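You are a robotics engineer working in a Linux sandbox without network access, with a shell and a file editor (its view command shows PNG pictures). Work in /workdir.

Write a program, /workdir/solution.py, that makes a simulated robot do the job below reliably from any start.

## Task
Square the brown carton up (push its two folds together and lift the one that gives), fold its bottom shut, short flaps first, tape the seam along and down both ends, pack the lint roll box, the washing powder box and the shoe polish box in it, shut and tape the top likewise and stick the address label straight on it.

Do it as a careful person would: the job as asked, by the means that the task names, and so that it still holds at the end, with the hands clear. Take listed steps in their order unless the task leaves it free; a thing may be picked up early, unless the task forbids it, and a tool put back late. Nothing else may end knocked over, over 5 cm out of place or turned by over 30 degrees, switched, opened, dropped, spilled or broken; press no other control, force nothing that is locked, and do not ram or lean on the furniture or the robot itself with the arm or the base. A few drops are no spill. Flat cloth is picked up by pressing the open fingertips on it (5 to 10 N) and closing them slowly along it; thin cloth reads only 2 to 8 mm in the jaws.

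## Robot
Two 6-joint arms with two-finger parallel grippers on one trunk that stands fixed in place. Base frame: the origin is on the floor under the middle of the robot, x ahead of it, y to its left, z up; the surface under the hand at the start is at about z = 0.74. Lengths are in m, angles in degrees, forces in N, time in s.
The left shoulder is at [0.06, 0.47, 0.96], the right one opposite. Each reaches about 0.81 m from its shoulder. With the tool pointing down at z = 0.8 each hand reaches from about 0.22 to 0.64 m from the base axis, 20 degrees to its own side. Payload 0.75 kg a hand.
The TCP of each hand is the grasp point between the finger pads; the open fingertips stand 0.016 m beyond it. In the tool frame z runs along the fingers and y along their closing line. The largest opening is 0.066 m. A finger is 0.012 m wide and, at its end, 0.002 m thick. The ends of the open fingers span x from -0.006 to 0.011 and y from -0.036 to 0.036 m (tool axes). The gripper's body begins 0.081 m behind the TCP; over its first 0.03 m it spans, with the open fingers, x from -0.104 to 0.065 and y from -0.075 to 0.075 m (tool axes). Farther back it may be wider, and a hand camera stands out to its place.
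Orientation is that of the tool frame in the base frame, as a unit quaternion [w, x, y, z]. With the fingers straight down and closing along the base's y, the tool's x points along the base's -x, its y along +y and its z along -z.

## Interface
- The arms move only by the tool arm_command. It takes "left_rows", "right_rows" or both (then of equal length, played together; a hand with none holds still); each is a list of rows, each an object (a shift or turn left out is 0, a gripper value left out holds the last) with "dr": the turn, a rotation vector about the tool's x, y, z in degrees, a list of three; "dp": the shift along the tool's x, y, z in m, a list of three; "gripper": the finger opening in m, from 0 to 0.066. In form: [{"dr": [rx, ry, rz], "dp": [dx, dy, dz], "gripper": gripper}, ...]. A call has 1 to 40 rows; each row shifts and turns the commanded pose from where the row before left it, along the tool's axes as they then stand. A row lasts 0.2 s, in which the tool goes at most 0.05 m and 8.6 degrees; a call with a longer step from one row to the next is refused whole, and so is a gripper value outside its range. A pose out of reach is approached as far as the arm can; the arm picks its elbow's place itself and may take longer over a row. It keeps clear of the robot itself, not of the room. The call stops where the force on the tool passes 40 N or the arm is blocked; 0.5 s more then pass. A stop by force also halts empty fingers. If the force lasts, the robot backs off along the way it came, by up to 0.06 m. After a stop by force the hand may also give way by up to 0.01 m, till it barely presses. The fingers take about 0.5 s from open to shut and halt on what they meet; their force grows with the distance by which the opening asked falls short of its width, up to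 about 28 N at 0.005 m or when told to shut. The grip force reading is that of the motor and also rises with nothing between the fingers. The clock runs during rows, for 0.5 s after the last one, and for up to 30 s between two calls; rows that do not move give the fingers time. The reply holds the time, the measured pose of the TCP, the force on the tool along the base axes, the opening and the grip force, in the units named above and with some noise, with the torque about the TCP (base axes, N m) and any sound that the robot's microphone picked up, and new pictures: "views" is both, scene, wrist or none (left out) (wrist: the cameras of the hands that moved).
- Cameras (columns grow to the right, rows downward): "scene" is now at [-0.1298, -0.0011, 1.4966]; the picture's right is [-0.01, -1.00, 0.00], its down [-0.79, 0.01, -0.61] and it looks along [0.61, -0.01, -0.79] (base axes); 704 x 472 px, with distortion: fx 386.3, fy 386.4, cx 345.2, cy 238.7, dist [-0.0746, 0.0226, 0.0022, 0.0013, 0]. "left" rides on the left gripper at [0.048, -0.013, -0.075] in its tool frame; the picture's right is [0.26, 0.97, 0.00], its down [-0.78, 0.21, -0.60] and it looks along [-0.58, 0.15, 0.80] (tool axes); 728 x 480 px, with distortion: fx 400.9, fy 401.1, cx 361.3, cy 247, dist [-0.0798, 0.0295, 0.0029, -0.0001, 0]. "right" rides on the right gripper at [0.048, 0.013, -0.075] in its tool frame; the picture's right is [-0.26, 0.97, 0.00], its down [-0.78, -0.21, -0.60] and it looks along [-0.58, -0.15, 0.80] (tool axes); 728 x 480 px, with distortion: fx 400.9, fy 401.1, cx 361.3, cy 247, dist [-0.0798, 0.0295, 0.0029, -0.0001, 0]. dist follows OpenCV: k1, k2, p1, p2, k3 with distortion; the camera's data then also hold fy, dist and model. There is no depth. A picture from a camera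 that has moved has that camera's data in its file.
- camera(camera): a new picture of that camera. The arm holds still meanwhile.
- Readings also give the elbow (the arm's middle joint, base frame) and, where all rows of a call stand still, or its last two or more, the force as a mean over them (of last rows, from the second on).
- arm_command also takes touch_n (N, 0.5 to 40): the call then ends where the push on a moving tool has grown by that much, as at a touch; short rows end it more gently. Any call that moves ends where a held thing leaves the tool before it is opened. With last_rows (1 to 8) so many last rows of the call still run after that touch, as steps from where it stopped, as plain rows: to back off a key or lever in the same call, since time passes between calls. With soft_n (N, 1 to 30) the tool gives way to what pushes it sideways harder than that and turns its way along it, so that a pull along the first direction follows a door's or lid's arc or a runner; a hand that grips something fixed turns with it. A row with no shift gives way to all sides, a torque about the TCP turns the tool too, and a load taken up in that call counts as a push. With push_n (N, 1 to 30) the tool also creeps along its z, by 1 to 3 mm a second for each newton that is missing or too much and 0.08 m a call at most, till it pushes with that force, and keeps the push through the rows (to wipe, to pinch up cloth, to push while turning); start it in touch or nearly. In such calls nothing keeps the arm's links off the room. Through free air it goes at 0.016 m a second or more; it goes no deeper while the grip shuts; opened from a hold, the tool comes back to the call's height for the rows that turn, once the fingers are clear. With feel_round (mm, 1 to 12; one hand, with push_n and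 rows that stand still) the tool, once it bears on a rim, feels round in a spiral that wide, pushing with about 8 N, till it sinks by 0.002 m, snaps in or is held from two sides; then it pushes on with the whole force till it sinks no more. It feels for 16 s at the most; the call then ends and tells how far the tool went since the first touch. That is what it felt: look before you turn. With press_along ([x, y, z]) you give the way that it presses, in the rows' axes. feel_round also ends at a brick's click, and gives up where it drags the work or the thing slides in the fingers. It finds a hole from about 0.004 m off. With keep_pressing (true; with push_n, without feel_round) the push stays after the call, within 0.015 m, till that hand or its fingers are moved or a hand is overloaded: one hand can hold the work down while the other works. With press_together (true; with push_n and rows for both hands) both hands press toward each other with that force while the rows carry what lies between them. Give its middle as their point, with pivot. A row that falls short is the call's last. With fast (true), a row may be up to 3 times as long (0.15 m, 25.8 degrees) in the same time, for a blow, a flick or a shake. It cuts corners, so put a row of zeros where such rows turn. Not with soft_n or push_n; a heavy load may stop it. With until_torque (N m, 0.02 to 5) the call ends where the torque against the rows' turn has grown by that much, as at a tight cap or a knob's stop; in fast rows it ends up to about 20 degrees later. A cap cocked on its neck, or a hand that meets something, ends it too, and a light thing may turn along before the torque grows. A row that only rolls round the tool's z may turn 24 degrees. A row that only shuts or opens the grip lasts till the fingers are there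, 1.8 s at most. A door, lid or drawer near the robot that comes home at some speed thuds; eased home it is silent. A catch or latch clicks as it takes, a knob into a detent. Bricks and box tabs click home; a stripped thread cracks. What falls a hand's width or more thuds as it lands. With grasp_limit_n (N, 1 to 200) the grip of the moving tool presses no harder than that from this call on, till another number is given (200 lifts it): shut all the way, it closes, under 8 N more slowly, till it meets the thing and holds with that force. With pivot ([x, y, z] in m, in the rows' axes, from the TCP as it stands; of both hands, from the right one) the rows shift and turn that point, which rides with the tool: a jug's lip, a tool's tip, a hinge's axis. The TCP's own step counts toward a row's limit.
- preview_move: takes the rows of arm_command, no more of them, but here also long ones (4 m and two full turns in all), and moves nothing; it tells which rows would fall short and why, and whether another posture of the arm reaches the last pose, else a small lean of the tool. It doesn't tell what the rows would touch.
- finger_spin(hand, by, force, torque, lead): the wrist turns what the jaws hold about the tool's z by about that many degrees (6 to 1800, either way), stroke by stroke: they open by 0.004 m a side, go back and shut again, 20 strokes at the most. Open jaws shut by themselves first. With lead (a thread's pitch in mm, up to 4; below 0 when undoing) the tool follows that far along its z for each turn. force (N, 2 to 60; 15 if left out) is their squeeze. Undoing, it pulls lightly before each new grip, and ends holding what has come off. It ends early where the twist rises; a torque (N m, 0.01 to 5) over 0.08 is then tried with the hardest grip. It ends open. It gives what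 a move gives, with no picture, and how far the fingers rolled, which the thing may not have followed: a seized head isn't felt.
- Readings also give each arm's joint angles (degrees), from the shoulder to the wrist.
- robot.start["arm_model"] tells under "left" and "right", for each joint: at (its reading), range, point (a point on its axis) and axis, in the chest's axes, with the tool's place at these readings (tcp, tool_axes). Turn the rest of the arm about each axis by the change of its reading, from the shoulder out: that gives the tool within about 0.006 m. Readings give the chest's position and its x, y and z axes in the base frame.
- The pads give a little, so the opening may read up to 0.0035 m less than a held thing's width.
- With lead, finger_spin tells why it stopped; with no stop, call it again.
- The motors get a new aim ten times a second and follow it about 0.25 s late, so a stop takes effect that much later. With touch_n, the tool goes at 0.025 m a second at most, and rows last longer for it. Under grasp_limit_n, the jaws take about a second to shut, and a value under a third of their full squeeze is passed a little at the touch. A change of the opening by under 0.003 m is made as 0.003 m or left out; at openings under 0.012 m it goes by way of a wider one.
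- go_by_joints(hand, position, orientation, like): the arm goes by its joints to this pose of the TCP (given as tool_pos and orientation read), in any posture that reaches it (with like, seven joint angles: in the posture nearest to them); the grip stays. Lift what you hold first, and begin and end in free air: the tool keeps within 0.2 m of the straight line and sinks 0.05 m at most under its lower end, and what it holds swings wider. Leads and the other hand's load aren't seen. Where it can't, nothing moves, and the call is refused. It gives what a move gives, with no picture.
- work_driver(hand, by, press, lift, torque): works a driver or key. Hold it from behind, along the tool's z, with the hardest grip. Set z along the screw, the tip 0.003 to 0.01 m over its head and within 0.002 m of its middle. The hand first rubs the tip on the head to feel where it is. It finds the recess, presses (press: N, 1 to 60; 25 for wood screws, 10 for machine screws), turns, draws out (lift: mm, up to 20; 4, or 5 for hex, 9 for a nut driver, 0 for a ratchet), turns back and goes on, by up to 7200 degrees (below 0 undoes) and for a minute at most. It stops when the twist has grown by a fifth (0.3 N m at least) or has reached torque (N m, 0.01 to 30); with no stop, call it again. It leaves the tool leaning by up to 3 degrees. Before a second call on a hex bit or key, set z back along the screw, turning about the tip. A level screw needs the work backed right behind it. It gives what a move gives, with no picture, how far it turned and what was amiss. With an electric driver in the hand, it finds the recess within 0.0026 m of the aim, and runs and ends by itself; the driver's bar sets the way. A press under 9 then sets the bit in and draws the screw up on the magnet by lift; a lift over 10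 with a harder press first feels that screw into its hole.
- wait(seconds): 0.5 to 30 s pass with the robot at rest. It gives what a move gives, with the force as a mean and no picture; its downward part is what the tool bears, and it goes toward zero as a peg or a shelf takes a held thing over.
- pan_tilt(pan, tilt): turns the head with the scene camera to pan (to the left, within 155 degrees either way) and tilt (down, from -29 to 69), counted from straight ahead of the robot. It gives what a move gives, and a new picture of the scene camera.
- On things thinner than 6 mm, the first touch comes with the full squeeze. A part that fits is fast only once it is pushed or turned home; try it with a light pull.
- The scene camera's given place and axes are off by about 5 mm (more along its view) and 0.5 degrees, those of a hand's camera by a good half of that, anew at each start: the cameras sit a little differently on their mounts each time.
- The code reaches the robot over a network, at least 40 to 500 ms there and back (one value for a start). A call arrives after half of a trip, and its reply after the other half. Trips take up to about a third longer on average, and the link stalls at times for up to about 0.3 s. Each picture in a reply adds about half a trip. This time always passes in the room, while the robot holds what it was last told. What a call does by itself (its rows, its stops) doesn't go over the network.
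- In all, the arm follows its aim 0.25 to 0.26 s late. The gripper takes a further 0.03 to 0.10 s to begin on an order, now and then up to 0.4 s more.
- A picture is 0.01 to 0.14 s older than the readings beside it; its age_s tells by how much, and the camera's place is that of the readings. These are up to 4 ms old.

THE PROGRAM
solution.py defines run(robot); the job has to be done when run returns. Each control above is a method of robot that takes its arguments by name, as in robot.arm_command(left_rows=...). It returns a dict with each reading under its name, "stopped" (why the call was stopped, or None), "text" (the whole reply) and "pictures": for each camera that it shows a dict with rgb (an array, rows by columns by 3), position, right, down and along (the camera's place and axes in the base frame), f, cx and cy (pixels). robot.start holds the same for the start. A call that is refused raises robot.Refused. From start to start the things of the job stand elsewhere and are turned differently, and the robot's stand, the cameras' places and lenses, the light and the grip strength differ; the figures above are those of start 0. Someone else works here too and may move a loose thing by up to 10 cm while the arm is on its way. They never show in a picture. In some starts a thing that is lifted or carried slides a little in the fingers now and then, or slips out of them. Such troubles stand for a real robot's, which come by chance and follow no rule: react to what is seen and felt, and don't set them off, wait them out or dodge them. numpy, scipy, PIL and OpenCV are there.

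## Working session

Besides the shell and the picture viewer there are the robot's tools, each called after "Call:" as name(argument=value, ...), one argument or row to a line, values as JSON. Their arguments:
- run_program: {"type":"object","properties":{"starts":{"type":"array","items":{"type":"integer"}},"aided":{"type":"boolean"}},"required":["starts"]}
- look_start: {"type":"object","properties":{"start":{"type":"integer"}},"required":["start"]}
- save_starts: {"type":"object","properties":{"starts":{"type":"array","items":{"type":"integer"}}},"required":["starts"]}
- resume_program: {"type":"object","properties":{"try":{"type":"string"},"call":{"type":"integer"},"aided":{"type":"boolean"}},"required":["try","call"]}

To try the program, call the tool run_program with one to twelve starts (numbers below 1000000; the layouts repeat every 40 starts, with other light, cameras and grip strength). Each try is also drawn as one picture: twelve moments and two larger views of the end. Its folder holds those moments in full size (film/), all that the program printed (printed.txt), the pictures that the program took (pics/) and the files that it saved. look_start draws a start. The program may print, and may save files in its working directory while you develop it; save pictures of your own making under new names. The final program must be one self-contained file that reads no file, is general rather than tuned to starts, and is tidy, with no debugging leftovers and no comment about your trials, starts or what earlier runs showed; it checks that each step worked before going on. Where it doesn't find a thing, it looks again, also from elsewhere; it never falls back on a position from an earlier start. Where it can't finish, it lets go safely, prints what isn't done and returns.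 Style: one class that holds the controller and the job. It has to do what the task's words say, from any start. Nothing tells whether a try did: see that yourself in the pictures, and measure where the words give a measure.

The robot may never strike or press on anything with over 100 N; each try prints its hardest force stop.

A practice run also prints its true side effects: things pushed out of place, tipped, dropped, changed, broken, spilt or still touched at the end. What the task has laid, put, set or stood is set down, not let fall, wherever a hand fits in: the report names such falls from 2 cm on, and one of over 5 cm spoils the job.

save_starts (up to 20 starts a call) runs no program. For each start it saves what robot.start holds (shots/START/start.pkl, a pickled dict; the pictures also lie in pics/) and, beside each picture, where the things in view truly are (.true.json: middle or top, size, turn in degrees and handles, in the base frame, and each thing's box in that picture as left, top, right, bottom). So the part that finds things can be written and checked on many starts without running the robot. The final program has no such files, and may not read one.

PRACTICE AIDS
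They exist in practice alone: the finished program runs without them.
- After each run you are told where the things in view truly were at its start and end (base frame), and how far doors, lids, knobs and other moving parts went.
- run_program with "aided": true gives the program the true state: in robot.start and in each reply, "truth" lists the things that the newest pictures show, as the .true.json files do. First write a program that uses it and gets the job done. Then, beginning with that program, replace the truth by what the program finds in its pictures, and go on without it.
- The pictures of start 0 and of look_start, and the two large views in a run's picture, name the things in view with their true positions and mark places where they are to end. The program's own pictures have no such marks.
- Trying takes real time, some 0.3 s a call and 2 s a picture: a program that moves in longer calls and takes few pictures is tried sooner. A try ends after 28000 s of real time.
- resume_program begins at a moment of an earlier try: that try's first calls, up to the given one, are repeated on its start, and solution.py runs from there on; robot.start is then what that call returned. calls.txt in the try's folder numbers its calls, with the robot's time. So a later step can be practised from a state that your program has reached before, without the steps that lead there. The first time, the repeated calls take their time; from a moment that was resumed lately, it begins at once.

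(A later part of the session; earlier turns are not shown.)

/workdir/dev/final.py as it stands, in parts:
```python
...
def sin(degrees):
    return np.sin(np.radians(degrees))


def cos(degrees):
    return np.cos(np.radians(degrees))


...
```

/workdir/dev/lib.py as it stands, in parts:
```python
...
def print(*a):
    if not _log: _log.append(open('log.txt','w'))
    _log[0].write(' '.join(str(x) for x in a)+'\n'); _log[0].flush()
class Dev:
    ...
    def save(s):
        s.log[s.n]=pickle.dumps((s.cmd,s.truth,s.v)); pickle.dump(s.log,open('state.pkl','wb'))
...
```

View /workdir/tmp/m.png

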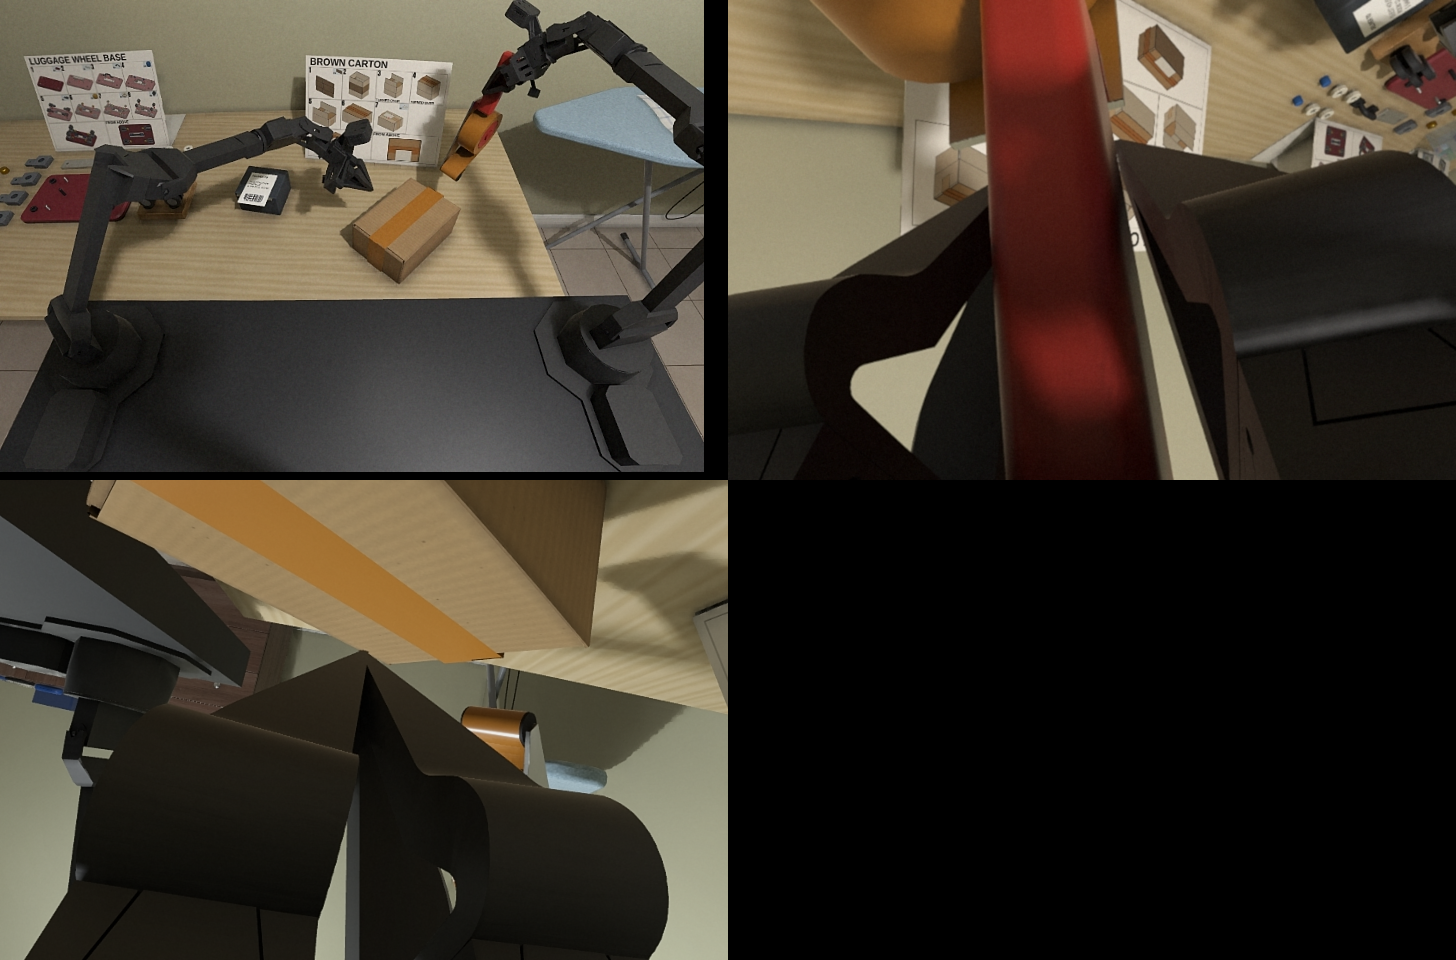

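```bash
cd /workdir && cat > solution.py <<'E'
import numpy as np
from scipy.spatial.transform import Rotation as Ro
def pose(r):
    w,x,y,z=r['right_orientation']; return np.array(r['right_tool_pos']),Ro.from_quat([x,y,z,w]).as_matrix()
def sl(p):
    way=np.array([.7071,.7071,0]);Z=np.array([0,0,1.]);c,s=np.cos(np.radians(p)),np.sin(np.radians(p))
    z=way*c-Z*s;x=-way*s-Z*c
    return np.c_[x,np.cross(z,x),z]
def run(robot):
    p,R=pose(robot.start); rows=[]
    for P,A in ((np.array([.47,-.37,1.12]),sl(55)),(np.array([.47,-.37,1.12]),sl(90))):
        v=Ro.from_matrix(R.T@A).as_rotvec(); n=int(np.ceil(max(np.linalg.norm(P-p)/.02,np.degrees(np.linalg.norm(v))/6))); d=(P-p)/n
        for i in range(n):
            rows.append({'dp':(R.T@d).tolist(),'dr':np.degrees(v/n).tolist()}); R=R@Ro.from_rotvec(v/n).as_matrix()
        p=P
    print(len(rows))
    for a,b in ((0,len(rows)),):
        r=robot.arm_command(right_rows=rows[a:b],views='scene'); p,R=pose(r)
        g=[t for t in r['truth'] if 'gun' in t['name']]
        print(b,r['time'],p,r['right_width'],r['right_finger_force'],r['right_joint angles'],r['stopped'],[l for l in r['text'].split('\n') if 'heard' in l],g and ((R.T@(g[0]['centre']-p)).round(3),g[0]['centre']))
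    r=robot.wait(seconds=1.5); print(r['right_width'])
E
```

```text
(no output)
```

Call:
resume_program(
  try="206_start394",
  call=824,
  aided=true,
)

```text
start 394: the program ran to its end; ended at 1687 s after 2 calls; force stops 0; side effects: post gun is still touched; picture: runs/208_start394/film.png
truly, at the start (base frame, m): lint roll box middle [0.526, 0.053, 0.763], turned 11.0 degrees; brown carton inside top [0.269, -0.074, 0.818], turned -83.0 degrees; washing powder box middle [0.566, -0.092, 0.76], turned 40.0 degrees; shoe polish box middle [0.583, -0.235, 0.758], turned 48.0 degrees; address label middle [0.517, 0.241, 0.815], turned -101.0 degrees; twin castor middle [0.505, 0.558, 0.784], turned -90.0 degrees; brown carton back wall middle [0.332, -0.217, 0.751], turned to 178.0 degrees (shut 90.0, open 0.0); brown carton left wall middle [0.309, -0.033, 0.748], turned to 2.0 degrees (shut 90.0, open 0.0); brown carton back top flap middle [0.42, -0.206, 0.751], turned to 0.0 degrees (shut 90.0, open 0.0); brown carton back bottom flap middle [0.244, -0.228, 0.751], turned to 0.0 degrees (shut 90.0, open 0.0); brown carton front top flap middle [0.402, -0.057, 0.742], turned to 0.0 degrees (shut 90.0, open 0.0); brown carton front bottom flap middle [0.225, -0.079, 0.742], turned to 0.0 degrees (shut 90.0, open 0.0); brown carton left top flap middle [0.394, -0.023, 0.748], turned to 0.0 degrees (shut 90.0, open 0.0); brown carton left bottom flap middle [0.225, -0.044, 0.748], turned to 0.0 degrees (shut 90.0, open 0.0); twin castor middle [0.505, 0.482, 0.784], turned -90.0 degrees; twin castor middle [0.585, 0.558, 0.784], turned -90.0 degrees
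truly, at the end (base frame, m): brown carton middle [0.446, -0.093, 0.792], turned -45.0 degrees; address label middle [0.517, 0.241, 0.815], turned -101.0 degrees; red tape gun middle [0.448, -0.416, 1.065], turned -133.0 degrees; brown carton front top flap middle [0.418, -0.12, 0.843], turned to 90.3 degrees (shut 90.0, open 0.0); brown carton left top flap middle [0.341, -0.095, 0.839], turned to 90.0 degrees (shut 90.0, open 0.0); brown carton back top flap middle [0.366, -0.176, 0.843], turned to 90.3 degrees (shut 90.0, open 0.0); brown carton left wall middle [0.313, -0.069, 0.792], turned to 88.7 degrees (shut 90.0, open 0.0); brown carton right top flap middle [0.444, -0.201, 0.833], turned to 98.6 degrees (shut 90.0, open 0.0); brown carton back wall middle [0.338, -0.203, 0.792], turned to 91.3 degrees (shut 90.0, open 0.0); brown carton right wall middle [0.471, -0.228, 0.792], turned to 88.7 degrees (shut 90.0, open 0.0); brown carton right bottom flap middle [0.443, -0.201, 0.745], turned to 89.7 degrees (shut 90.0, open 0.0); label feeder middle [0.542, 0.236, 0.777], turned -101.0 degrees; leaflet middle [0.788, -0.088, 0.873], turned -97.0 degrees
truly, parts that move: brown carton back wall turns from 90 (shut) to 0 (open) degrees: 178 at the start, 91.3 to 178 on the way, 91.3 at the end; brown carton left wall turns from 90 (shut) to 0 (open) degrees: 2 at the start, 2 to 88.7 on the way, 88.7 at the end; brown carton back top flap turns from 90 (shut) to 0 (open) degrees: 0 at the start, 0 to 90.3 on the way, 90.3 at the end; brown carton back bottom flap turns from 90 (shut) to 0 (open) degrees: 0 at the start, 0 to 0 on the way, 0 at the end; brown carton front top flap turns from 90 (shut) to 0 (open) degrees: 0 at the start, 0 to 90.3 on the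 way, 90.3 at the end; brown carton front bottom flap turns from 90 (shut) to 0 (open) degrees: 0 at the start, 0 to 0 on the way, 0 at the end; brown carton left top flap turns from 90 (shut) to 0 (open) degrees: 0 at the start, 0 to 90 on the way, 90 at the end; brown carton left bottom flap turns from 90 (shut) to 0 (open) degrees: 0 at the start, 0 to 0 on the way, 0 at the end
12
12 1684.2 [ 0.4717 -0.3665  1.1213] 0.0216 32.5 [13.8, 14.7, 0.0, 58.7, 0.7, 105.8, -31.1] None [] (array([ 0.052, -0.018,  0.056]), [0.448, -0.415, 1.064])
0.0216
```

```bash
cd /workdir && cp solution.py tmp/diag394b.py; cp tmp/final_206.py solution.py
```

```text
(no output)
```

```bash
cd /workdir && cat > solution.py <<'E'
import numpy as np
from scipy.spatial.transform import Rotation as Ro
def pose(r):
    w,x,y,z=r['right_orientation']; return np.array(r['right_tool_pos']),Ro.from_quat([x,y,z,w]).as_matrix()
def sl(p):
    way=np.array([.7071,.7071,0]);Z=np.array([0,0,1.]);c,s=np.cos(np.radians(p)),np.sin(np.radians(p))
    z=way*c-Z*s;x=-way*s-Z*c
    return np.c_[x,np.cross(z,x),z]
def show(r):
    p,R=pose(r)
    g=[t for t in r['truth'] if 'gun' in t['name']]
    print(r['time'],p,r['right_width'],r['right_finger_force'],r['stopped'],[l for l in r['text'].split('\n') if 'heard' in l],g and ((R.T@(g[0]['centre']-p)).round(3),(R.T@(g[0]['handles'][0]-p)).round(3),g[0]['centre']))
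def run(robot):
    p,R=pose(robot.start); show(robot.start)
    for leg in ((55,95),(55,),(95,),(55,),(100,),(55,),(100,)):
        rows=[]
        for a in leg:
            P,A=np.array([.47,-.37,1.135]),sl(a)
            v=Ro.from_matrix(R.T@A).as_rotvec(); n=int(np.ceil(max(np.linalg.norm(P-p)/.022,np.degrees(np.linalg.norm(v))/7))); d=(P-p)/n
            for i in range(n):
                rows.append({'dp':(R.T@d).tolist(),'dr':np.degrees(v/n).tolist()}); R=R@Ro.from_rotvec(v/n).as_matrix()
            p=P
        r=robot.arm_command(right_rows=rows,views='scene'); show(r)
        if r['right_width']<.012: break
E
```

```text
(no output)
```

Call:
resume_program(
  try="206_start394",
  call=824,
  aided=true,
)

```text
start 394: the program ran to its end; ended at 1698 s after 7 calls; force stops 0; side effects: post gun is still touched; picture: runs/209_start394/film.png
truly, at the start (base frame, m): lint roll box middle [0.526, 0.053, 0.763], turned 11.0 degrees; brown carton inside top [0.269, -0.074, 0.818], turned -83.0 degrees; washing powder box middle [0.566, -0.092, 0.76], turned 40.0 degrees; shoe polish box middle [0.583, -0.235, 0.758], turned 48.0 degrees; address label middle [0.517, 0.241, 0.815], turned -101.0 degrees; twin castor middle [0.505, 0.558, 0.784], turned -90.0 degrees; brown carton back wall middle [0.332, -0.217, 0.751], turned to 178.0 degrees (shut 90.0, open 0.0); brown carton left wall middle [0.309, -0.033, 0.748], turned to 2.0 degrees (shut 90.0, open 0.0); brown carton back top flap middle [0.42, -0.206, 0.751], turned to 0.0 degrees (shut 90.0, open 0.0); brown carton back bottom flap middle [0.244, -0.228, 0.751], turned to 0.0 degrees (shut 90.0, open 0.0); brown carton front top flap middle [0.402, -0.057, 0.742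], turned to 0.0 degrees (shut 90.0, open 0.0); brown carton front bottom flap middle [0.225, -0.079, 0.742], turned to 0.0 degrees (shut 90.0, open 0.0); brown carton left top flap middle [0.394, -0.023, 0.748], turned to 0.0 degrees (shut 90.0, open 0.0); brown carton left bottom flap middle [0.225, -0.044, 0.748], turned to 0.0 degrees (shut 90.0, open 0.0); twin castor middle [0.505, 0.482, 0.784], turned -90.0 degrees; twin castor middle [0.585, 0.558, 0.784], turned -90.0 degrees
truly, at the end (base frame, m): brown carton middle [0.446, -0.093, 0.792], turned -45.0 degrees; address label middle [0.517, 0.241, 0.815], turned -101.0 degrees; red tape gun middle [0.441, -0.421, 1.089], turned -134.0 degrees; brown carton front top flap middle [0.418, -0.12, 0.843], turned to 90.3 degrees (shut 90.0, open 0.0); brown carton left top flap middle [0.341, -0.095, 0.839], turned to 90.0 degrees (shut 90.0, open 0.0); brown carton back top flap middle [0.366, -0.176, 0.843], turned to 90.3 degrees (shut 90.0, open 0.0); brown carton left wall middle [0.313, -0.069, 0.792], turned to 88.7 degrees (shut 90.0, open 0.0); brown carton right top flap middle [0.444, -0.201, 0.833], turned to 98.6 degrees (shut 90.0, open 0.0); brown carton back wall middle [0.338, -0.203, 0.792], turned to 91.3 degrees (shut 90.0, open 0.0); brown carton right wall middle [0.471, -0.228, 0.792], turned to 88.7 degrees (shut 90.0, open 0.0); label feeder middle [0.542, 0.236, 0.777], turned -101.0 degrees; leaflet middle [0.788, -0.088, 0.873], turned -97.0 degrees
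truly, parts that move: brown carton back wall turns from 90 (shut) to 0 (open) degrees: 178 at the start, 91.3 to 178 on the way, 91.3 at the end; brown carton left wall turns from 90 (shut) to 0 (open) degrees: 2 at the start, 2 to 88.7 on the way, 88.7 at the end; brown carton back top flap turns from 90 (shut) to 0 (open) degrees: 0 at the start, 0 to 90.3 on the way, 90.3 at the end; brown carton back bottom flap turns from 90 (shut) to 0 (open) degrees: 0 at the start, 0 to 0 on the way, 0 at the end; brown carton front top flap turns from 90 (shut) to 0 (open) degrees: 0 at the start, 0 to 90.3 on the way, 90.3 at the end; brown carton front bottom flap turns from 90 (shut) to 0 (open) degrees: 0 at the start, 0 to 0 on the way, 0 at the end; brown carton left top flap turns from 90 (shut) to 0 (open) degrees: 0 at the start, 0 to 90 on the way, 90 at the end; brown carton left bottom flap turns from 90 (shut) to 0 (open) degrees: 0 at the start, 0 to 0 on the way, 0 at the end
1681.1 [ 0.5478 -0.3127  1.0938] 0.0216 32.7 None [] (array([ 0.054, -0.018,  0.057]), array([ 0.001,  0.002, -0.018]), [0.548, -0.32, 1.013])
1684.0 [ 0.4712 -0.3667  1.1358] 0.0216 32.5 None [] (array([ 0.052, -0.017,  0.056]), array([-0.002,  0.002, -0.019]), [0.444, -0.418, 1.083])
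1686.1 [ 0.4745 -0.3687  1.1289] 0.0216 32.6 None [] (array([ 0.054, -0.019,  0.056]), array([-0.   ,  0.002, -0.019]), [0.478, -0.39, 1.052])
1688.3 [ 0.471  -0.3659  1.1366] 0.0216 32.2 None [] (array([ 0.052, -0.017,  0.056]), array([-0.002,  0.002, -0.02 ]), [0.444, -0.417, 1.084])
1690.4 [ 0.4747 -0.3677  1.129 ] 0.0216 32.7 None [] (array([ 0.054, -0.019,  0.056]), array([ 0.   ,  0.001, -0.02 ]), [0.478, -0.39, 1.052])
1692.6 [ 0.4719 -0.3661  1.1366] 0.0216 32.2 None [] (array([ 0.052, -0.016,  0.057]), array([-0.001,  0.003, -0.02 ]), [0.441, -0.42, 1.088])
1695.0 [ 0.4745 -0.3686  1.128 ] 0.0216 32.2 None [] (array([ 0.054, -0.019,  0.056]), array([-0.   ,  0.002, -0.019]), [0.478, -0.391, 1.051])
1697.3 [ 0.472  -0.3665  1.1368] 0.0216 32.6 None [] (array([ 0.052, -0.016,  0.056]), array([-0.002,  0.003, -0.02 ]), [0.441, -0.42, 1.089])
```

```bash
cd /workdir && cp solution.py tmp/diag394c.py; cp tmp/final_206.py solution.py
```

```text
(no output)
```

```bash
cd /workdir && cat src/l_job.py; sed -n 1,110p src/e_look.py; cat dev/build.sh dev/full.sh; grep -n '"gun"' src/*.py | grep -v i_tape | cut -c1-190
```

```text
    # The job

    def shut(self):
        """Folds the upper flaps in, at the place where the seam can be taped."""
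        self.carry_carton(self.shutting_place()); self.mark("carried")
        self.fold_flaps()

    def fill(self):
        """Packs the boxes, with the far long flap bent out of the way meanwhile."""
        self.bend_left_flap(0, -80); self.mark("splayed")
        self.pack()
        self.bend_left_flap(-50, -3)

    def survey(self):
        """Finds the things, and moves the gun a little aside if it leaves no room for the carton."""
        self.calibrate()
        self.locate("gun", "label", "flat", *GOODS); self.check()
        self.forget("unseen")
        gun = self.gun_found = self.things["gun"]
        aside = next((by for by in (0, 0.036, 0.07) if max(self.shutting_room(blocks("gun", gun - by * Y))) > 0.015), 0.1)
        self.gun_home = gun - aside * Y
        if aside:
            self.restore_gun()

    def return_gun(self):
        """Brings the gun back to where it was found, if the work has left it farther off."""
        if np.linalg.norm((self.things["gun"] - self.gun_found)[:2]) > 0.04:
            self.gun_home = self.gun_found - 0.01 * Y
            self.restore_gun()

    def withdraw(self, hand):
        """Sets down what the hand still carries and takes it clear."""
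        if hand == "right" and self.gun is not None:
            self.shift(hand, 0.1 * Z)
            self.put_gun_back()
        elif hand in self.way_back:
            self.approach(hand, self.way_back[hand])
            self.go(hand, *self.way_back[hand], step=0.008)
            self.let_go(hand)
        elif self.room(hand, [self.joints(hand)])[0] < 0.02:
            self.let_go(hand, away=NONE)
            self.shift(hand, 0.04 * (Z - self.aim[hand][1][:, 2]))
        self.rest(hand)

    def work(self):
        """Does the steps in their order; where one can't be done, the hands let go and the rest is reported."""
        steps_left = [("find the things", self.survey), ("square the carton up", self.square_up), ("stand it up", self.stand_up),
                      ("fold the bottom", self.shut), ("tape the bottom", self.tape), ("turn it over", self.turn_over),
                      ("pack the boxes", self.fill), ("fold the top", self.shut), ("tape the top", self.tape),
                      ("stick the label on", self.stick_label), ("put the tape gun back", self.return_gun)]; self.skip(steps_left)
        try:
            while steps_left:
                steps_left[0][1]()
                steps_left.pop(0); self.stage()
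            self.rest(*HANDS)
        except Exception as trouble:
            print(f"Stopped: {trouble}. Not done: " + ", ".join(name for name, _ in steps_left)); self.trace_back()
            for hand in reversed(HANDS):
                with contextlib.suppress(Failed, self.robot.Refused):
                    self.withdraw(hand)


def run(robot):
    Packer(robot).work()

    # Looking

    def look(self, camera="scene", head=(0, 55)):
        view = corrected(self.shoot(camera, head if camera == "scene" else None), self.error[camera])
        view["colour"] = log_colour(view["rgb"]) - self.wood[camera]
        return view

    def screened(self, view):
        """The view with the standing carton noted as hiding what lies behind it."""
        if self.carton is None:
            return view
        return {**view, "screens": view["screens"] + carton_model(self.height, self.lower)(self.carton)[0]}

    def find_flat(self, view):
        guesses = candidates(view, "card", TABLE + 0.01, FLAT, np.arange(45, 136, 5))
        return best_fit([fit([view], flat_model, guess, (0.02, 0.02, 6), "card") for guess in guesses], 0.12)

    def find_box(self, view, name):
        """A box on the table: its middle and the heading of its long side."""
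        (colour, size), fits = GOODS[name], []
        for x, y, _ in candidates(view, colour, TABLE + size[2] / 2, size + 0.01, np.arange(0, 180, 15), 4):
            if self.apart((x, y, 0), "gun"):
                rough = [fit([view], box_model(size), (x, y, yaw), (0.012, 0.012, 14), colour, scales=(1, 0.4, 0.15))
                         for yaw in range(0, 180, 20)]
                fits.append(fit([view], box_model(size), best_fit(rough, -1), (0.005, 0.005, 8), colour))
        return best_fit(fits, 0.2)

    def find_label(self, view):
        """The white label that lies on a dark feeder."""
        fits = []
        for guess in candidates(view, "white", FEEDER_TOP, LABEL, np.arange(-60, 61, 10), 6):
            place, quality = fit([view], label_model, (*guess, FEEDER_TOP), (0.015, 0.015, 12, 1e-4), "white")
            feeder = np.array([vec(*place[:2], FEEDER_TOP) + turn(Z, place[2]) @ vec(x, y, 0)
                               for x in (0, 0.03, 0.06) for y in (-0.048, 0.048)])
            if sample(likeness(view, "dark"), project(view, feeder)).mean() > 0.5:
                fits.append((place, quality))
        return best_fit(fits, 0.3)

    def find_gun(self, view):
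        hubs = candidates(view, "red", TABLE + 0.053, (0.064, 0.064), [0], 4)
        rough = [fit([view], gun_model(0), (*(hub - turn(Z, yaw) @ ROLL)[:2], yaw), (0.01, 0.01, 10), "gun", scales=(1, 0.4))
                 for hub in hubs for yaw in range(-45, 61, 15)]
        guess = best_fit(rough, 0.1)
        return None if guess is None else best_fit([fit([view], gun_model(0), guess, (0.005, 0.005, 4), "gun")], 0.2)

    def find_fallen_gun(self):
        """The place and the lie of the gun, however it has landed."""
        for view in map(self.screened, self.views([self.gun_home, DANGLING], ["right"])):
            fits, handles = [], candidates(view, "red", TABLE + 0.035, (0.126, 0.026), np.arange(0, 180, 10))
            for (x, y, yaw), lie, way in itertools.product(handles, LIES, (0, -180)):
                guess = vec(x, y, yaw + way) - lying_gun((0, 0, yaw + way), lie)[1] @ HANDLE * (1, 1, 0)
                place, quality = fit([view], gun_model(lie), guess, (0.012, 0.012, 8), "gun")
                origin, axes = lying_gun(place, lie)
                roll = disc(origin + axes @ ROLL, axes, 0.035)
                not_wood = np.abs(sample(view["colour"], project(view, roll))[:, :2]).sum(1) > 0.15
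                fits.append(((place, lie), quality * np.mean(not_wood & in_sight(view, roll)) - 0.03 * (lie % 180 > 0)))
            log("fallen", *sorted(fits, key=lambda f: -f[1])[:3]); self.say("red tape gun")
            if best_fit(fits, 0.2):
                return best_fit(fits, 0.2)
        raise Failed("the tape gun is lost")

    def apart(self, spot, *names):
        """Whether a spot on the table lies outside the named things."""
        return clearance([on_table(spot, (0.01, 0.01, 0.01))], self.blocks_of(*names)) > 0.005

    def blocks_of(self, *names):
        return [box for key, box in self.obstacles.items() if key.startswith(names)]

    def note(self, name, place):
        self.things[name] = place
        self.obstacles.update({f"{name} {k}": box for k, box in enumerate(blocks(name, place))})

    def forget(self, name):
        self.obstacles = {key: box for key, box in self.obstacles.items() if not key.startswith(name)}

    def overlooking(self, hand, spot):
        """Postures in which the hand's camera looks down on a spot of the table, the steepest first."""
        for slant, roll in itertools.product((0, 15, 30), range(0, 360, 45)):
            sight = heading(azimuth(spot - shoulder(hand))) * sin(slant) - Z * cos(slant)
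            pose = at(vec(*spot[:2], TABLE) - 0.33 * sight, frame(sight, x=heading(roll)) @ turn(Y, 36), CAMERA)
            yield from (q for q in inverse(hand, pose) if ease(q[None]) > 0.6)

    def views(self, spots=(), hands=HANDS):
        """Pictures of the table from ever more places, also from over the spots; only the given hands move for them."""
        yield self.look()
        self.rest(*hands)
        for head in ((0, 55), (20, 48), (-25, 48)):
            yield self.look(head=head)
        stations = [(hand, self.overlooking(hand, spot)) for spot in spots for hand in reversed(hands)]
        for hand, postures in stations + [(hand, [q]) for hand in hands for q in SURVEY[[7, 4, 1]]]:
            q = next((q for q in postures if self.room(hand, [q], OPEN)[0] > 0.03), None)
            if q is not None and len(self.held[hand]) == 0:
                self.travel(hand, q, OPEN)
                view = self.look(hand)
                self.rest(hand)
                yield view

    def locate(self, *names):
        """Finds things on the table afresh."""
        missing, finders = list(names), {"flat": self.find_flat, "label": self.find_label, "gun": self.find_gun}
        for view in map(self.screened, self.views([self.things[name] for name in names if name in self.things])):
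            for name in list(missing):
                place = self.find_box(view, name) if name in GOODS else finders[name](view)
                if place is not None and in_sight(view, np.concatenate(MODELS[name][0](place)[0])).mean() > 0.6:
                    self.note(name, place)
                    missing.remove(name)
            if not missing:
                return
        raise Failed("not found: " + ", ".join(missing))
#!/bin/bash
cd /workdir; cat src/[a-z]_*.py > dev/job.py
python - <<'P'
import re
H=r'(log|self\.(peek|peek_gun|peek_roller|mark|say|gun_truth|check|skip|stage|trace_back))\('
o=[re.sub(r'; '+H+'.*','',l) for l in open('/workdir/dev/job.py') if not re.match(r'\s*'+H,l)]
open('/workdir/dev/final.py','w').write(''.join(o)); compile(''.join(o),'final','exec')
P
#!/bin/bash
cd /workdir; dev/build.sh; cat > solution.py <<P
import sys; sys.path.insert(0,'/workdir/dev')
from har import *
def f(d):
    ${2:-pass}
    d.work()
def run(robot): go(robot,f,${1:-None})
P
src/b_see.py:51:             "gun": lambda: ((a - 0.17) / 0.1, (a + b - 0.3) / 0.15),
src/c_things.py:25:SHAPES = {"gun": (((0.13, 0.024, 0.044), HANDLE), ((0.106, 0.06, 0.06), ROLL), ((0.06, 0.106, 0.06), ROLL),
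src/c_things.py:136:MODELS = {"gun": (gun_model(0), "gun", 0.2), "label": (label_model, "white", 0.3), "flat": (flat_model, "card", 0.12),
src/e_look.py:23:            if self.apart((x, y, 0), "gun"):
src/e_look.py:42:        rough = [fit([view], gun_model(0), (*(hub - turn(Z, yaw) @ ROLL)[:2], yaw), (0.01, 0.01, 10), "gun", scales=(1, 0.4))
src/e_look.py:45:        return None if guess is None else best_fit([fit([view], gun_model(0), guess, (0.005, 0.005, 4), "gun")], 0.2)
src/e_look.py:53:                place, quality = fit([view], gun_model(lie), guess, (0.012, 0.012, 8), "gun")
src/e_look.py:101:        missing, finders = list(names), {"flat": self.find_flat, "label": self.find_label, "gun": self.find_gun}
src/g_square.py:9:        return SHUTTING[np.minimum(self.shutting_room(self.blocks_of("gun", "label")), 0.035).argmax()]
src/g_square.py:74:            place, shutting = self.squaring_place(bother, self.blocks_of("gun", "label", *stuck)), self.shutting_place()
src/j_pack.py:26:        fixed = self.blocks_of("gun", "label")
src/j_pack.py:43:            room = clearance(self.blocks_of("gun", "label"), [on_table(place, (2 * LONG, 2 * SHORT, 0.1))])
src/l_job.py:18:        self.locate("gun", "label", "flat", *GOODS); self.check()
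src/l_job.py:20:        gun = self.gun_found = self.things["gun"]
src/l_job.py:21:        aside = next((by for by in (0, 0.036, 0.07) if max(self.shutting_room(blocks("gun", gun - by * Y))) > 0.015), 0.1)
src/l_job.py:28:        if np.linalg.norm((self.things["gun"] - self.gun_found)[:2]) > 0.04:
```

```bash
cd /workdir && cmp solution.py runs/206_start320/solution.py && echo "solution.py = tested file"; python - <<'E'
import glob,re
from PIL import Image,ImageDraw
rows=[]
W,H=200,130
for n in ('320','331','350','354','323','327'):
    r='runs/206_start'+n
    P=sorted(glob.glob(r+'/pics/*.png'),key=lambda p:int(p.split('/')[-1].split('_')[0])); s=''.join(p.split('_')[-1][0] for p in P)
    T=list(re.finditer('(?<=r)sssls{11,}r',s))
    idx=[i for i in range(T[0].end(),T[1].start()-12) if s[i]=='s' and (s[i+1]!='s' or s[i-1]!='s' or s[i-3]!='s')]+[T[1].start()-14]
    print(n,len(idx))
    t=[]
    for i in idx[:20]:
        im=Image.open(P[i]).convert('RGB').crop((190,120,560,360)).resize((W,H),Image.LANCZOS); ImageDraw.Draw(im).text((2,2),n+' '+P[i].split('/')[-1][:3],fill='red'); t.append(im)
    rows+=[t[:10],t[10:]] if t[10:] else [t]
m=Image.new('RGB',(10*W,len(rows)*H))
for a,t in enumerate(rows):
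    for b,im in enumerate(t): m.paste(im,(b*W,a*H))
m.save('tmp/m.png')
E
sed -n 50,175p src/j_pack.py | cut -c1-160
```

```text
solution.py = tested file
320 16
331 26
350 19
354 18
323 13
327 14
        """The stages in which the hands carry the shut carton between them to a goal."""
        half = (0.06, 0, 0.03), (0.02, 0, 0.012), (0.02, 0, 0), (0.02, SQUEEZE, 0), (0.032, SQUEEZE, 0)
        return [self.at_ends(place, self.height - TABLE + lift, force, gap)
                for place, order in ((self.carton, half), (goal, half[::-1])) for lift, force, gap in order]

    def lift_across(self, goal):
        self.get_ready(lambda: each_hand(self.lifting(goal)), 0)
        stages = self.lifting(goal)
        self.together(*stages[:2])
        self.settle(*HANDS, within=0.004)
        self.together(*stages[2:6], step=0.008, angle=4); self.peek()
        self.together(*stages[6:], step=0.008); self.peek()
        self.carton[:3] = goal
        self.enclose()

    def fetch_boxes(self, zones):
        """Takes away the boxes that lie in the zones, or would be hard to reach while the carton is packed."""
        for name in GOODS:
            if name in self.boxes_in(zones) or self.things[name][1] > -0.08:
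                for _ in range(5):
                    if not self.move_box(name, *itertools.product((zones, []), (PACKING_LEANS, LEANS))):
                        break
        self.clear(zones)

    def turn_over(self):
        """Clears the table round the carton, turns it onto its taped bottom and brings it to the place for packing."""
        goal = self.turning_place()
        zones = [on_table(self.packing_place(), (0.24, 0.225, 0.18), (0, -0.028)), on_table(goal, (0.24, 0.27, 0.01)),
                 on_table(goal, (0.21, 0.17, 0.01), (-0.215, -0.01))]
        self.fetch_boxes(zones); self.mark("fetched")
        self.lift_across(goal); self.mark("across")
        if not self.clear(zones):
            raise Failed("a box is in the way of turning the carton")
        self.get_ready(lambda: each_hand(self.turning(self.carton, goal)), 0, OPEN)
        stages = self.turning(self.carton, goal)
        self.together(*stages[:2])
        self.settle(*HANDS)
        self.together(*stages[2:5], step=0.006); self.peek()
        self.together(*stages[5:8], step=0.01, angle=5); self.peek()
        self.together(*stages[8:11], step=0.01, angle=5); self.peek()
        self.together(*stages[11:], step=0.006); self.peek()
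        self.stand(goal, 90)
        self.find_carton()
        self.centre_carton(0.01)

    def centre_carton(self, within=0.018):
        """Brings the open carton to the place for packing if it has strayed from there."""
        if np.any(np.abs(self.carton[:3] - self.packing_place()) > vec(1.2, 1, 500) * within):
            self.carry_carton(self.packing_place())
            self.let_go("right", 0.05)
            self.find_carton()

    def bend_left_flap(self, start, angle):
        """Bends the far long flap out of the hand's way or back up, while the left hand holds the carton."""
        def plan():
            axes = sloping(heading(self.carton[2] - 5), 60 if angle < start else 42)
            hold = at(self.on_flap(RIGHT, 0, 0.03, 0.02), sloping(heading(self.carton[2] + 180), 78), NONE)
            path = []
            for share, via in zip(np.linspace(0.3, 1, 6), np.linspace(start, angle, 6)):
                force = share * self.on_flap(LEFT, via, 0, clear=1) - share * self.on_flap(LEFT, via, 0)
                path.append(at(self.on_flap(LEFT, via, 0.058, 0.01, -0.003), axes, TIP, 8 * force) if angle < start else
                            at(self.on_flap(LEFT, via, FLAP, -0.01, 0.006), axes, NONE, -2.3 * force))
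            first = shifted(path[0], 0.015 * np.sign(start - angle) * self.rim()[2])
            last = shifted(path[-2], 0.015 * np.sign(start - angle) * self.rim()[2] + 0.07 * Z)
            backing = [loaded(hold, -waypoint[2][:3] * (1, 1, 0) - 4 * Z) for waypoint in path]
            return {"left": [shifted(hold, 0.09 * Z), hold, *backing, hold],
                    "right": [shifted(first, 0.05 * Z), first, *path, last]}

        paths = self.get_ready(plan, 0.045, 0)
        self.pinch("left", paths["left"][:2])
        self.go("right", *paths["right"][:2])
        self.settle("right")
        self.move({hand: path[2:-1] for hand, path in paths.items()}, step=0.006, hold=1); self.peek()
        if angle > start:
            self.settle("right", within=0.003, rounds=2); self.peek()
        self.move({hand: path[-1:] for hand, path in paths.items()}, step=0.008); self.peek()
        self.let_go("left", 0.045, 0.09 * Z)
        self.carton[4 + LEFT] = -46 if angle < start else -8
        self.enclose()
        self.find_carton()

    # Packing. The boxes go in crosswise, side by side from the near end on, which leaves the far flap room to swing.

    def stowing(self, name, grip, stages):
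        """Waypoints that hold a box at places along the carton, lifted over its floor and tilted toward its near end."""
        middle, along, right = self.rim()
        yaw, path = self.carton[2] + 90 * np.sign(grip[1][0, 0]), []
        for slot, lift, tilt in stages:
            centre = vec(*(middle + along * slot - right * min(0.017, 0.066 - GOODS[name][1][0] / 2))[:2], TABLE + FLOOR + lift)
            place, axes, _ = self.holding((*centre[:2], yaw), grip, FLOOR + lift)
            edge, swing = centre - np.sign(tilt) * along * GOODS[name][1][1] / 2, turn(-right, tilt)
            path.append(at(edge + swing @ (place - edge), swing @ axes, NONE))
        return path

    def way_in(self, name, hand, grip):
        """The waypoints from over the carton to the first free slot (five of them) and out again."""
        slot = min(0.045, self.filled - 0.012 - GOODS[name][1][1] / 2)
        entry = min(slot - 0.018, 0.02)
        first, last = np.interp((entry, slot), *TILTS)
        return self.stowing(name, grip, [
            (0, 0.19, 16 * SIDE[hand]), (entry, 0.08, first), (entry, 0.02, first), (slot, 0.005, last), (slot, -0.003, last),
            (slot - 0.04 * sin(last), 0.04, last), (0, 0.08, 0), (0, 0.18, 16 * SIDE[hand])])

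    def packed_at(self, name):
        """Where along the carton a box lies in it, if it does."""
        colour, size = GOODS[name]
        self.find_carton()
        grid, like = from_above(self.look(), colour, TABLE + FLOOR + size[2])
        s, t, _ = ((grid[like > 0] - self.carton[:3]) @ turn(Z, self.carton[2])).T
        s = s[(np.abs(s) < LONG) & (np.abs(t) < SHORT)]; log("packed", name, len(s), len(s) and np.percentile(s, (8, 92))); self.say(name)
        return np.percentile(s, (8, 92)).mean() if len(s) > 25 else None

    def lower_in(self, name, hand, grip):
        """Sets the held box down in the first free slot, farther back if it comes to rest on its neighbour."""
        for _ in range(3):
            path = self.way_in(name, hand, grip)
            if not self.go(hand, path[1], step=0.012):
                break
            self.settle(hand)
            self.go(hand, *path[2:4], step=0.008, angle=3)
            self.go(hand, loaded(path[4], -3.5 * Z), step=0.003, hold=1); self.peek(name); log("above", self.pose(hand)[0] - path[4][0])
            if self.pose(hand)[0][2] < path[4][0][2] + 0.012:
                break
            self.filled -= 0.012
        self.let_go(hand, GOODS[name][1][1] + 0.01, NONE)
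        self.go(hand, *path[5:-1], step=0.008, angle=4)
```

View /workdir/tmp/m.png

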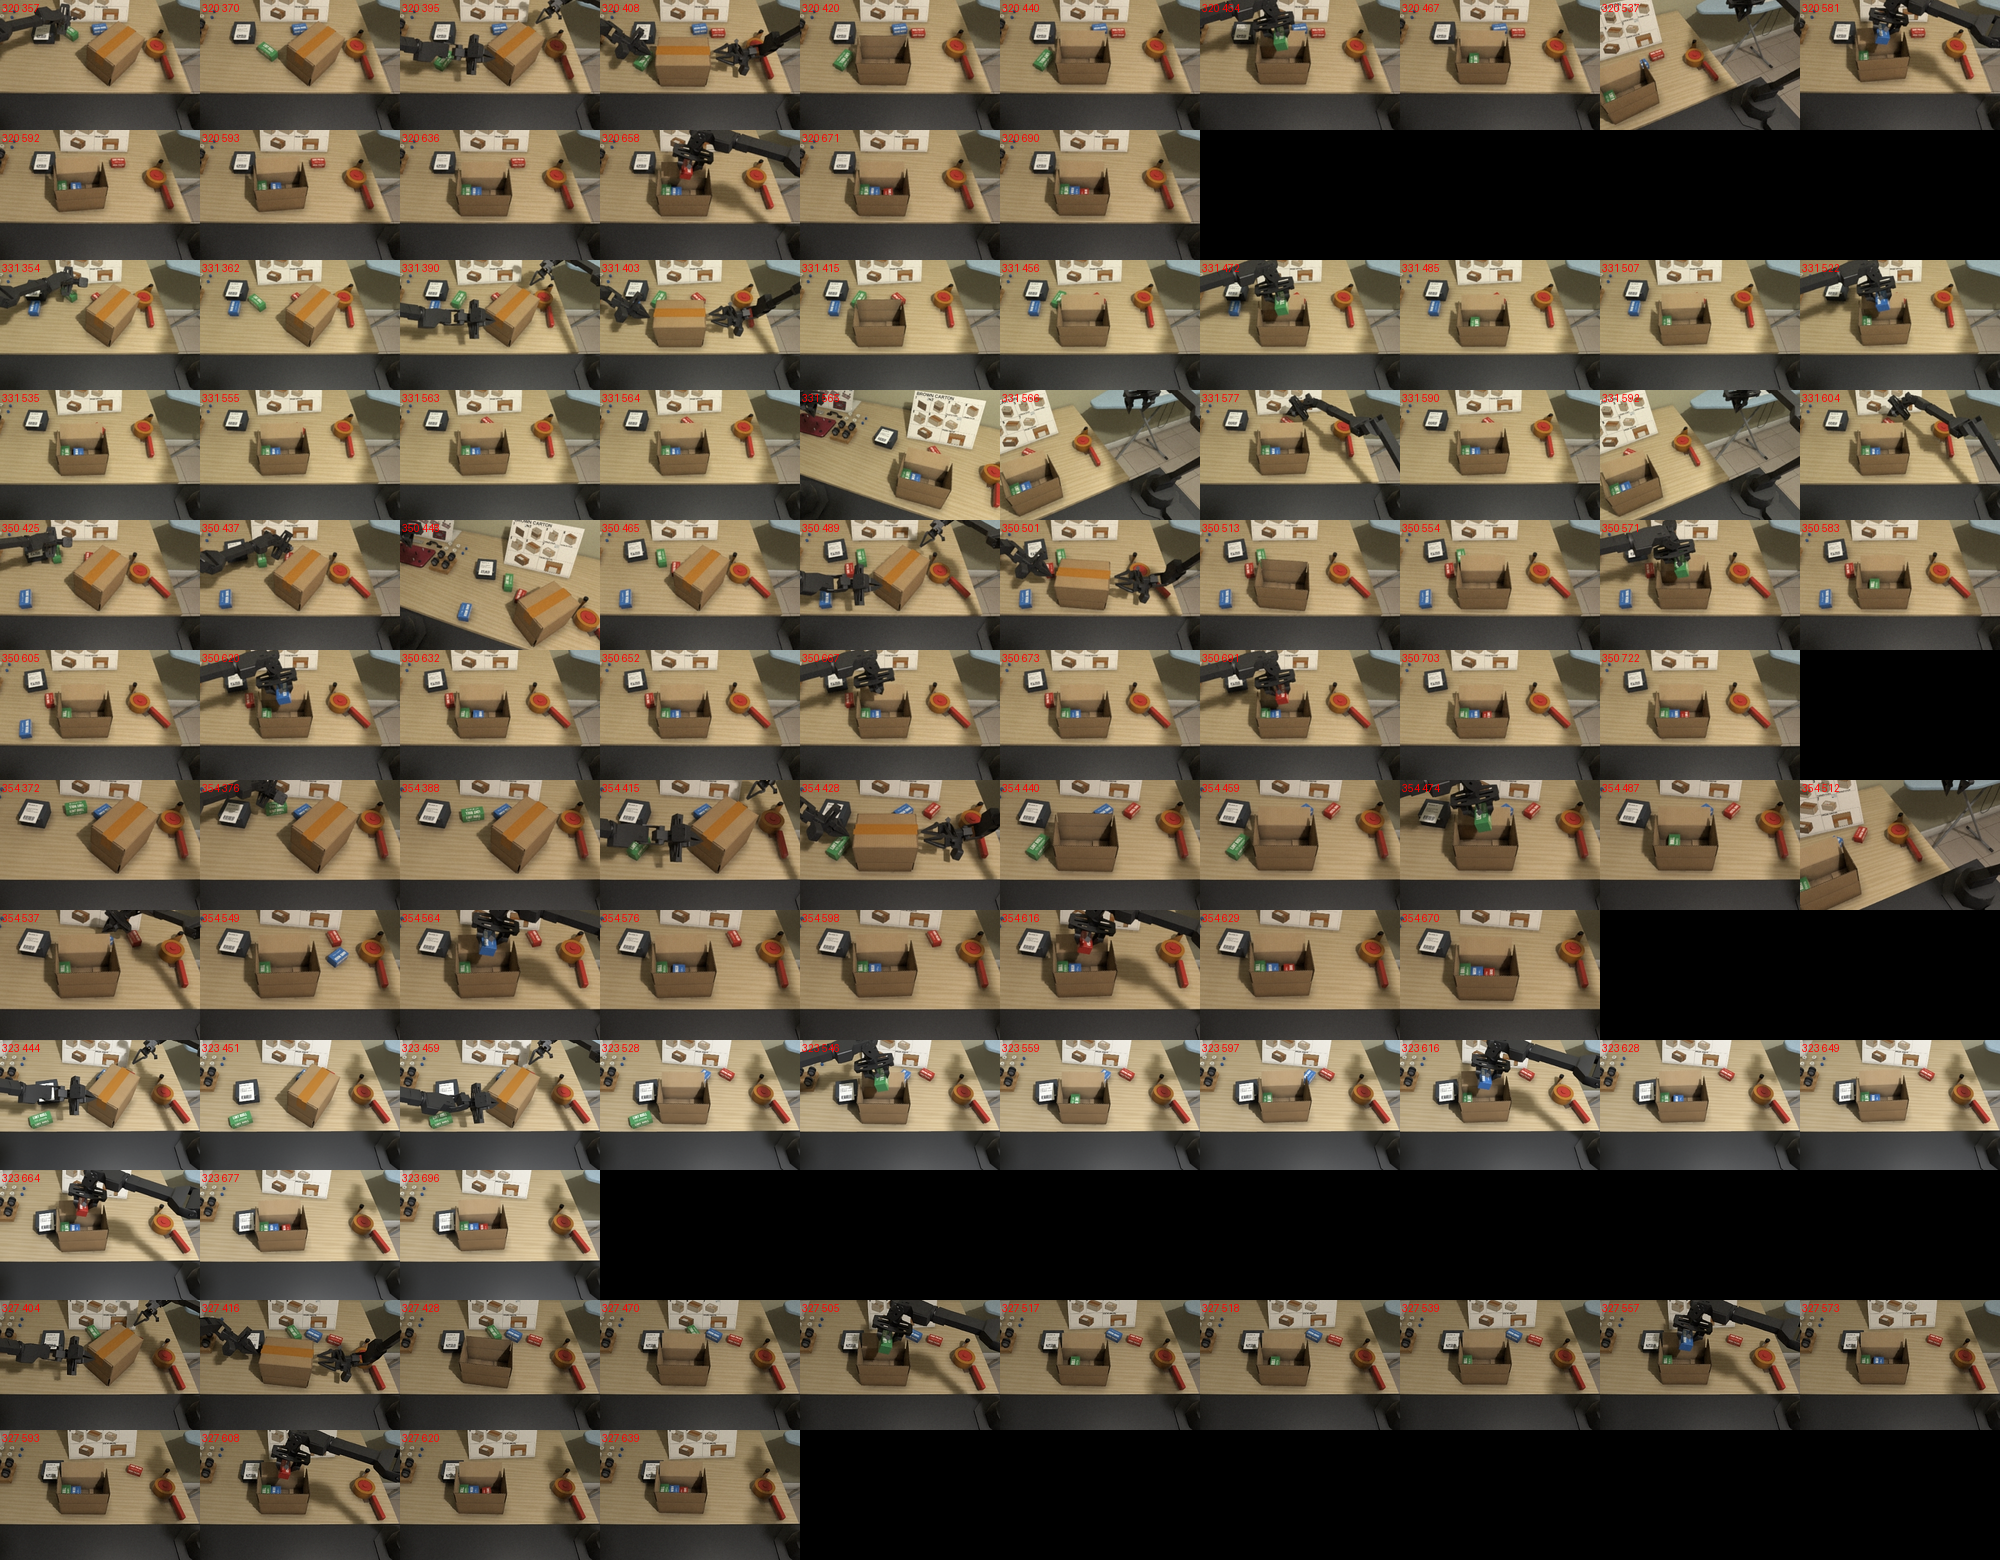

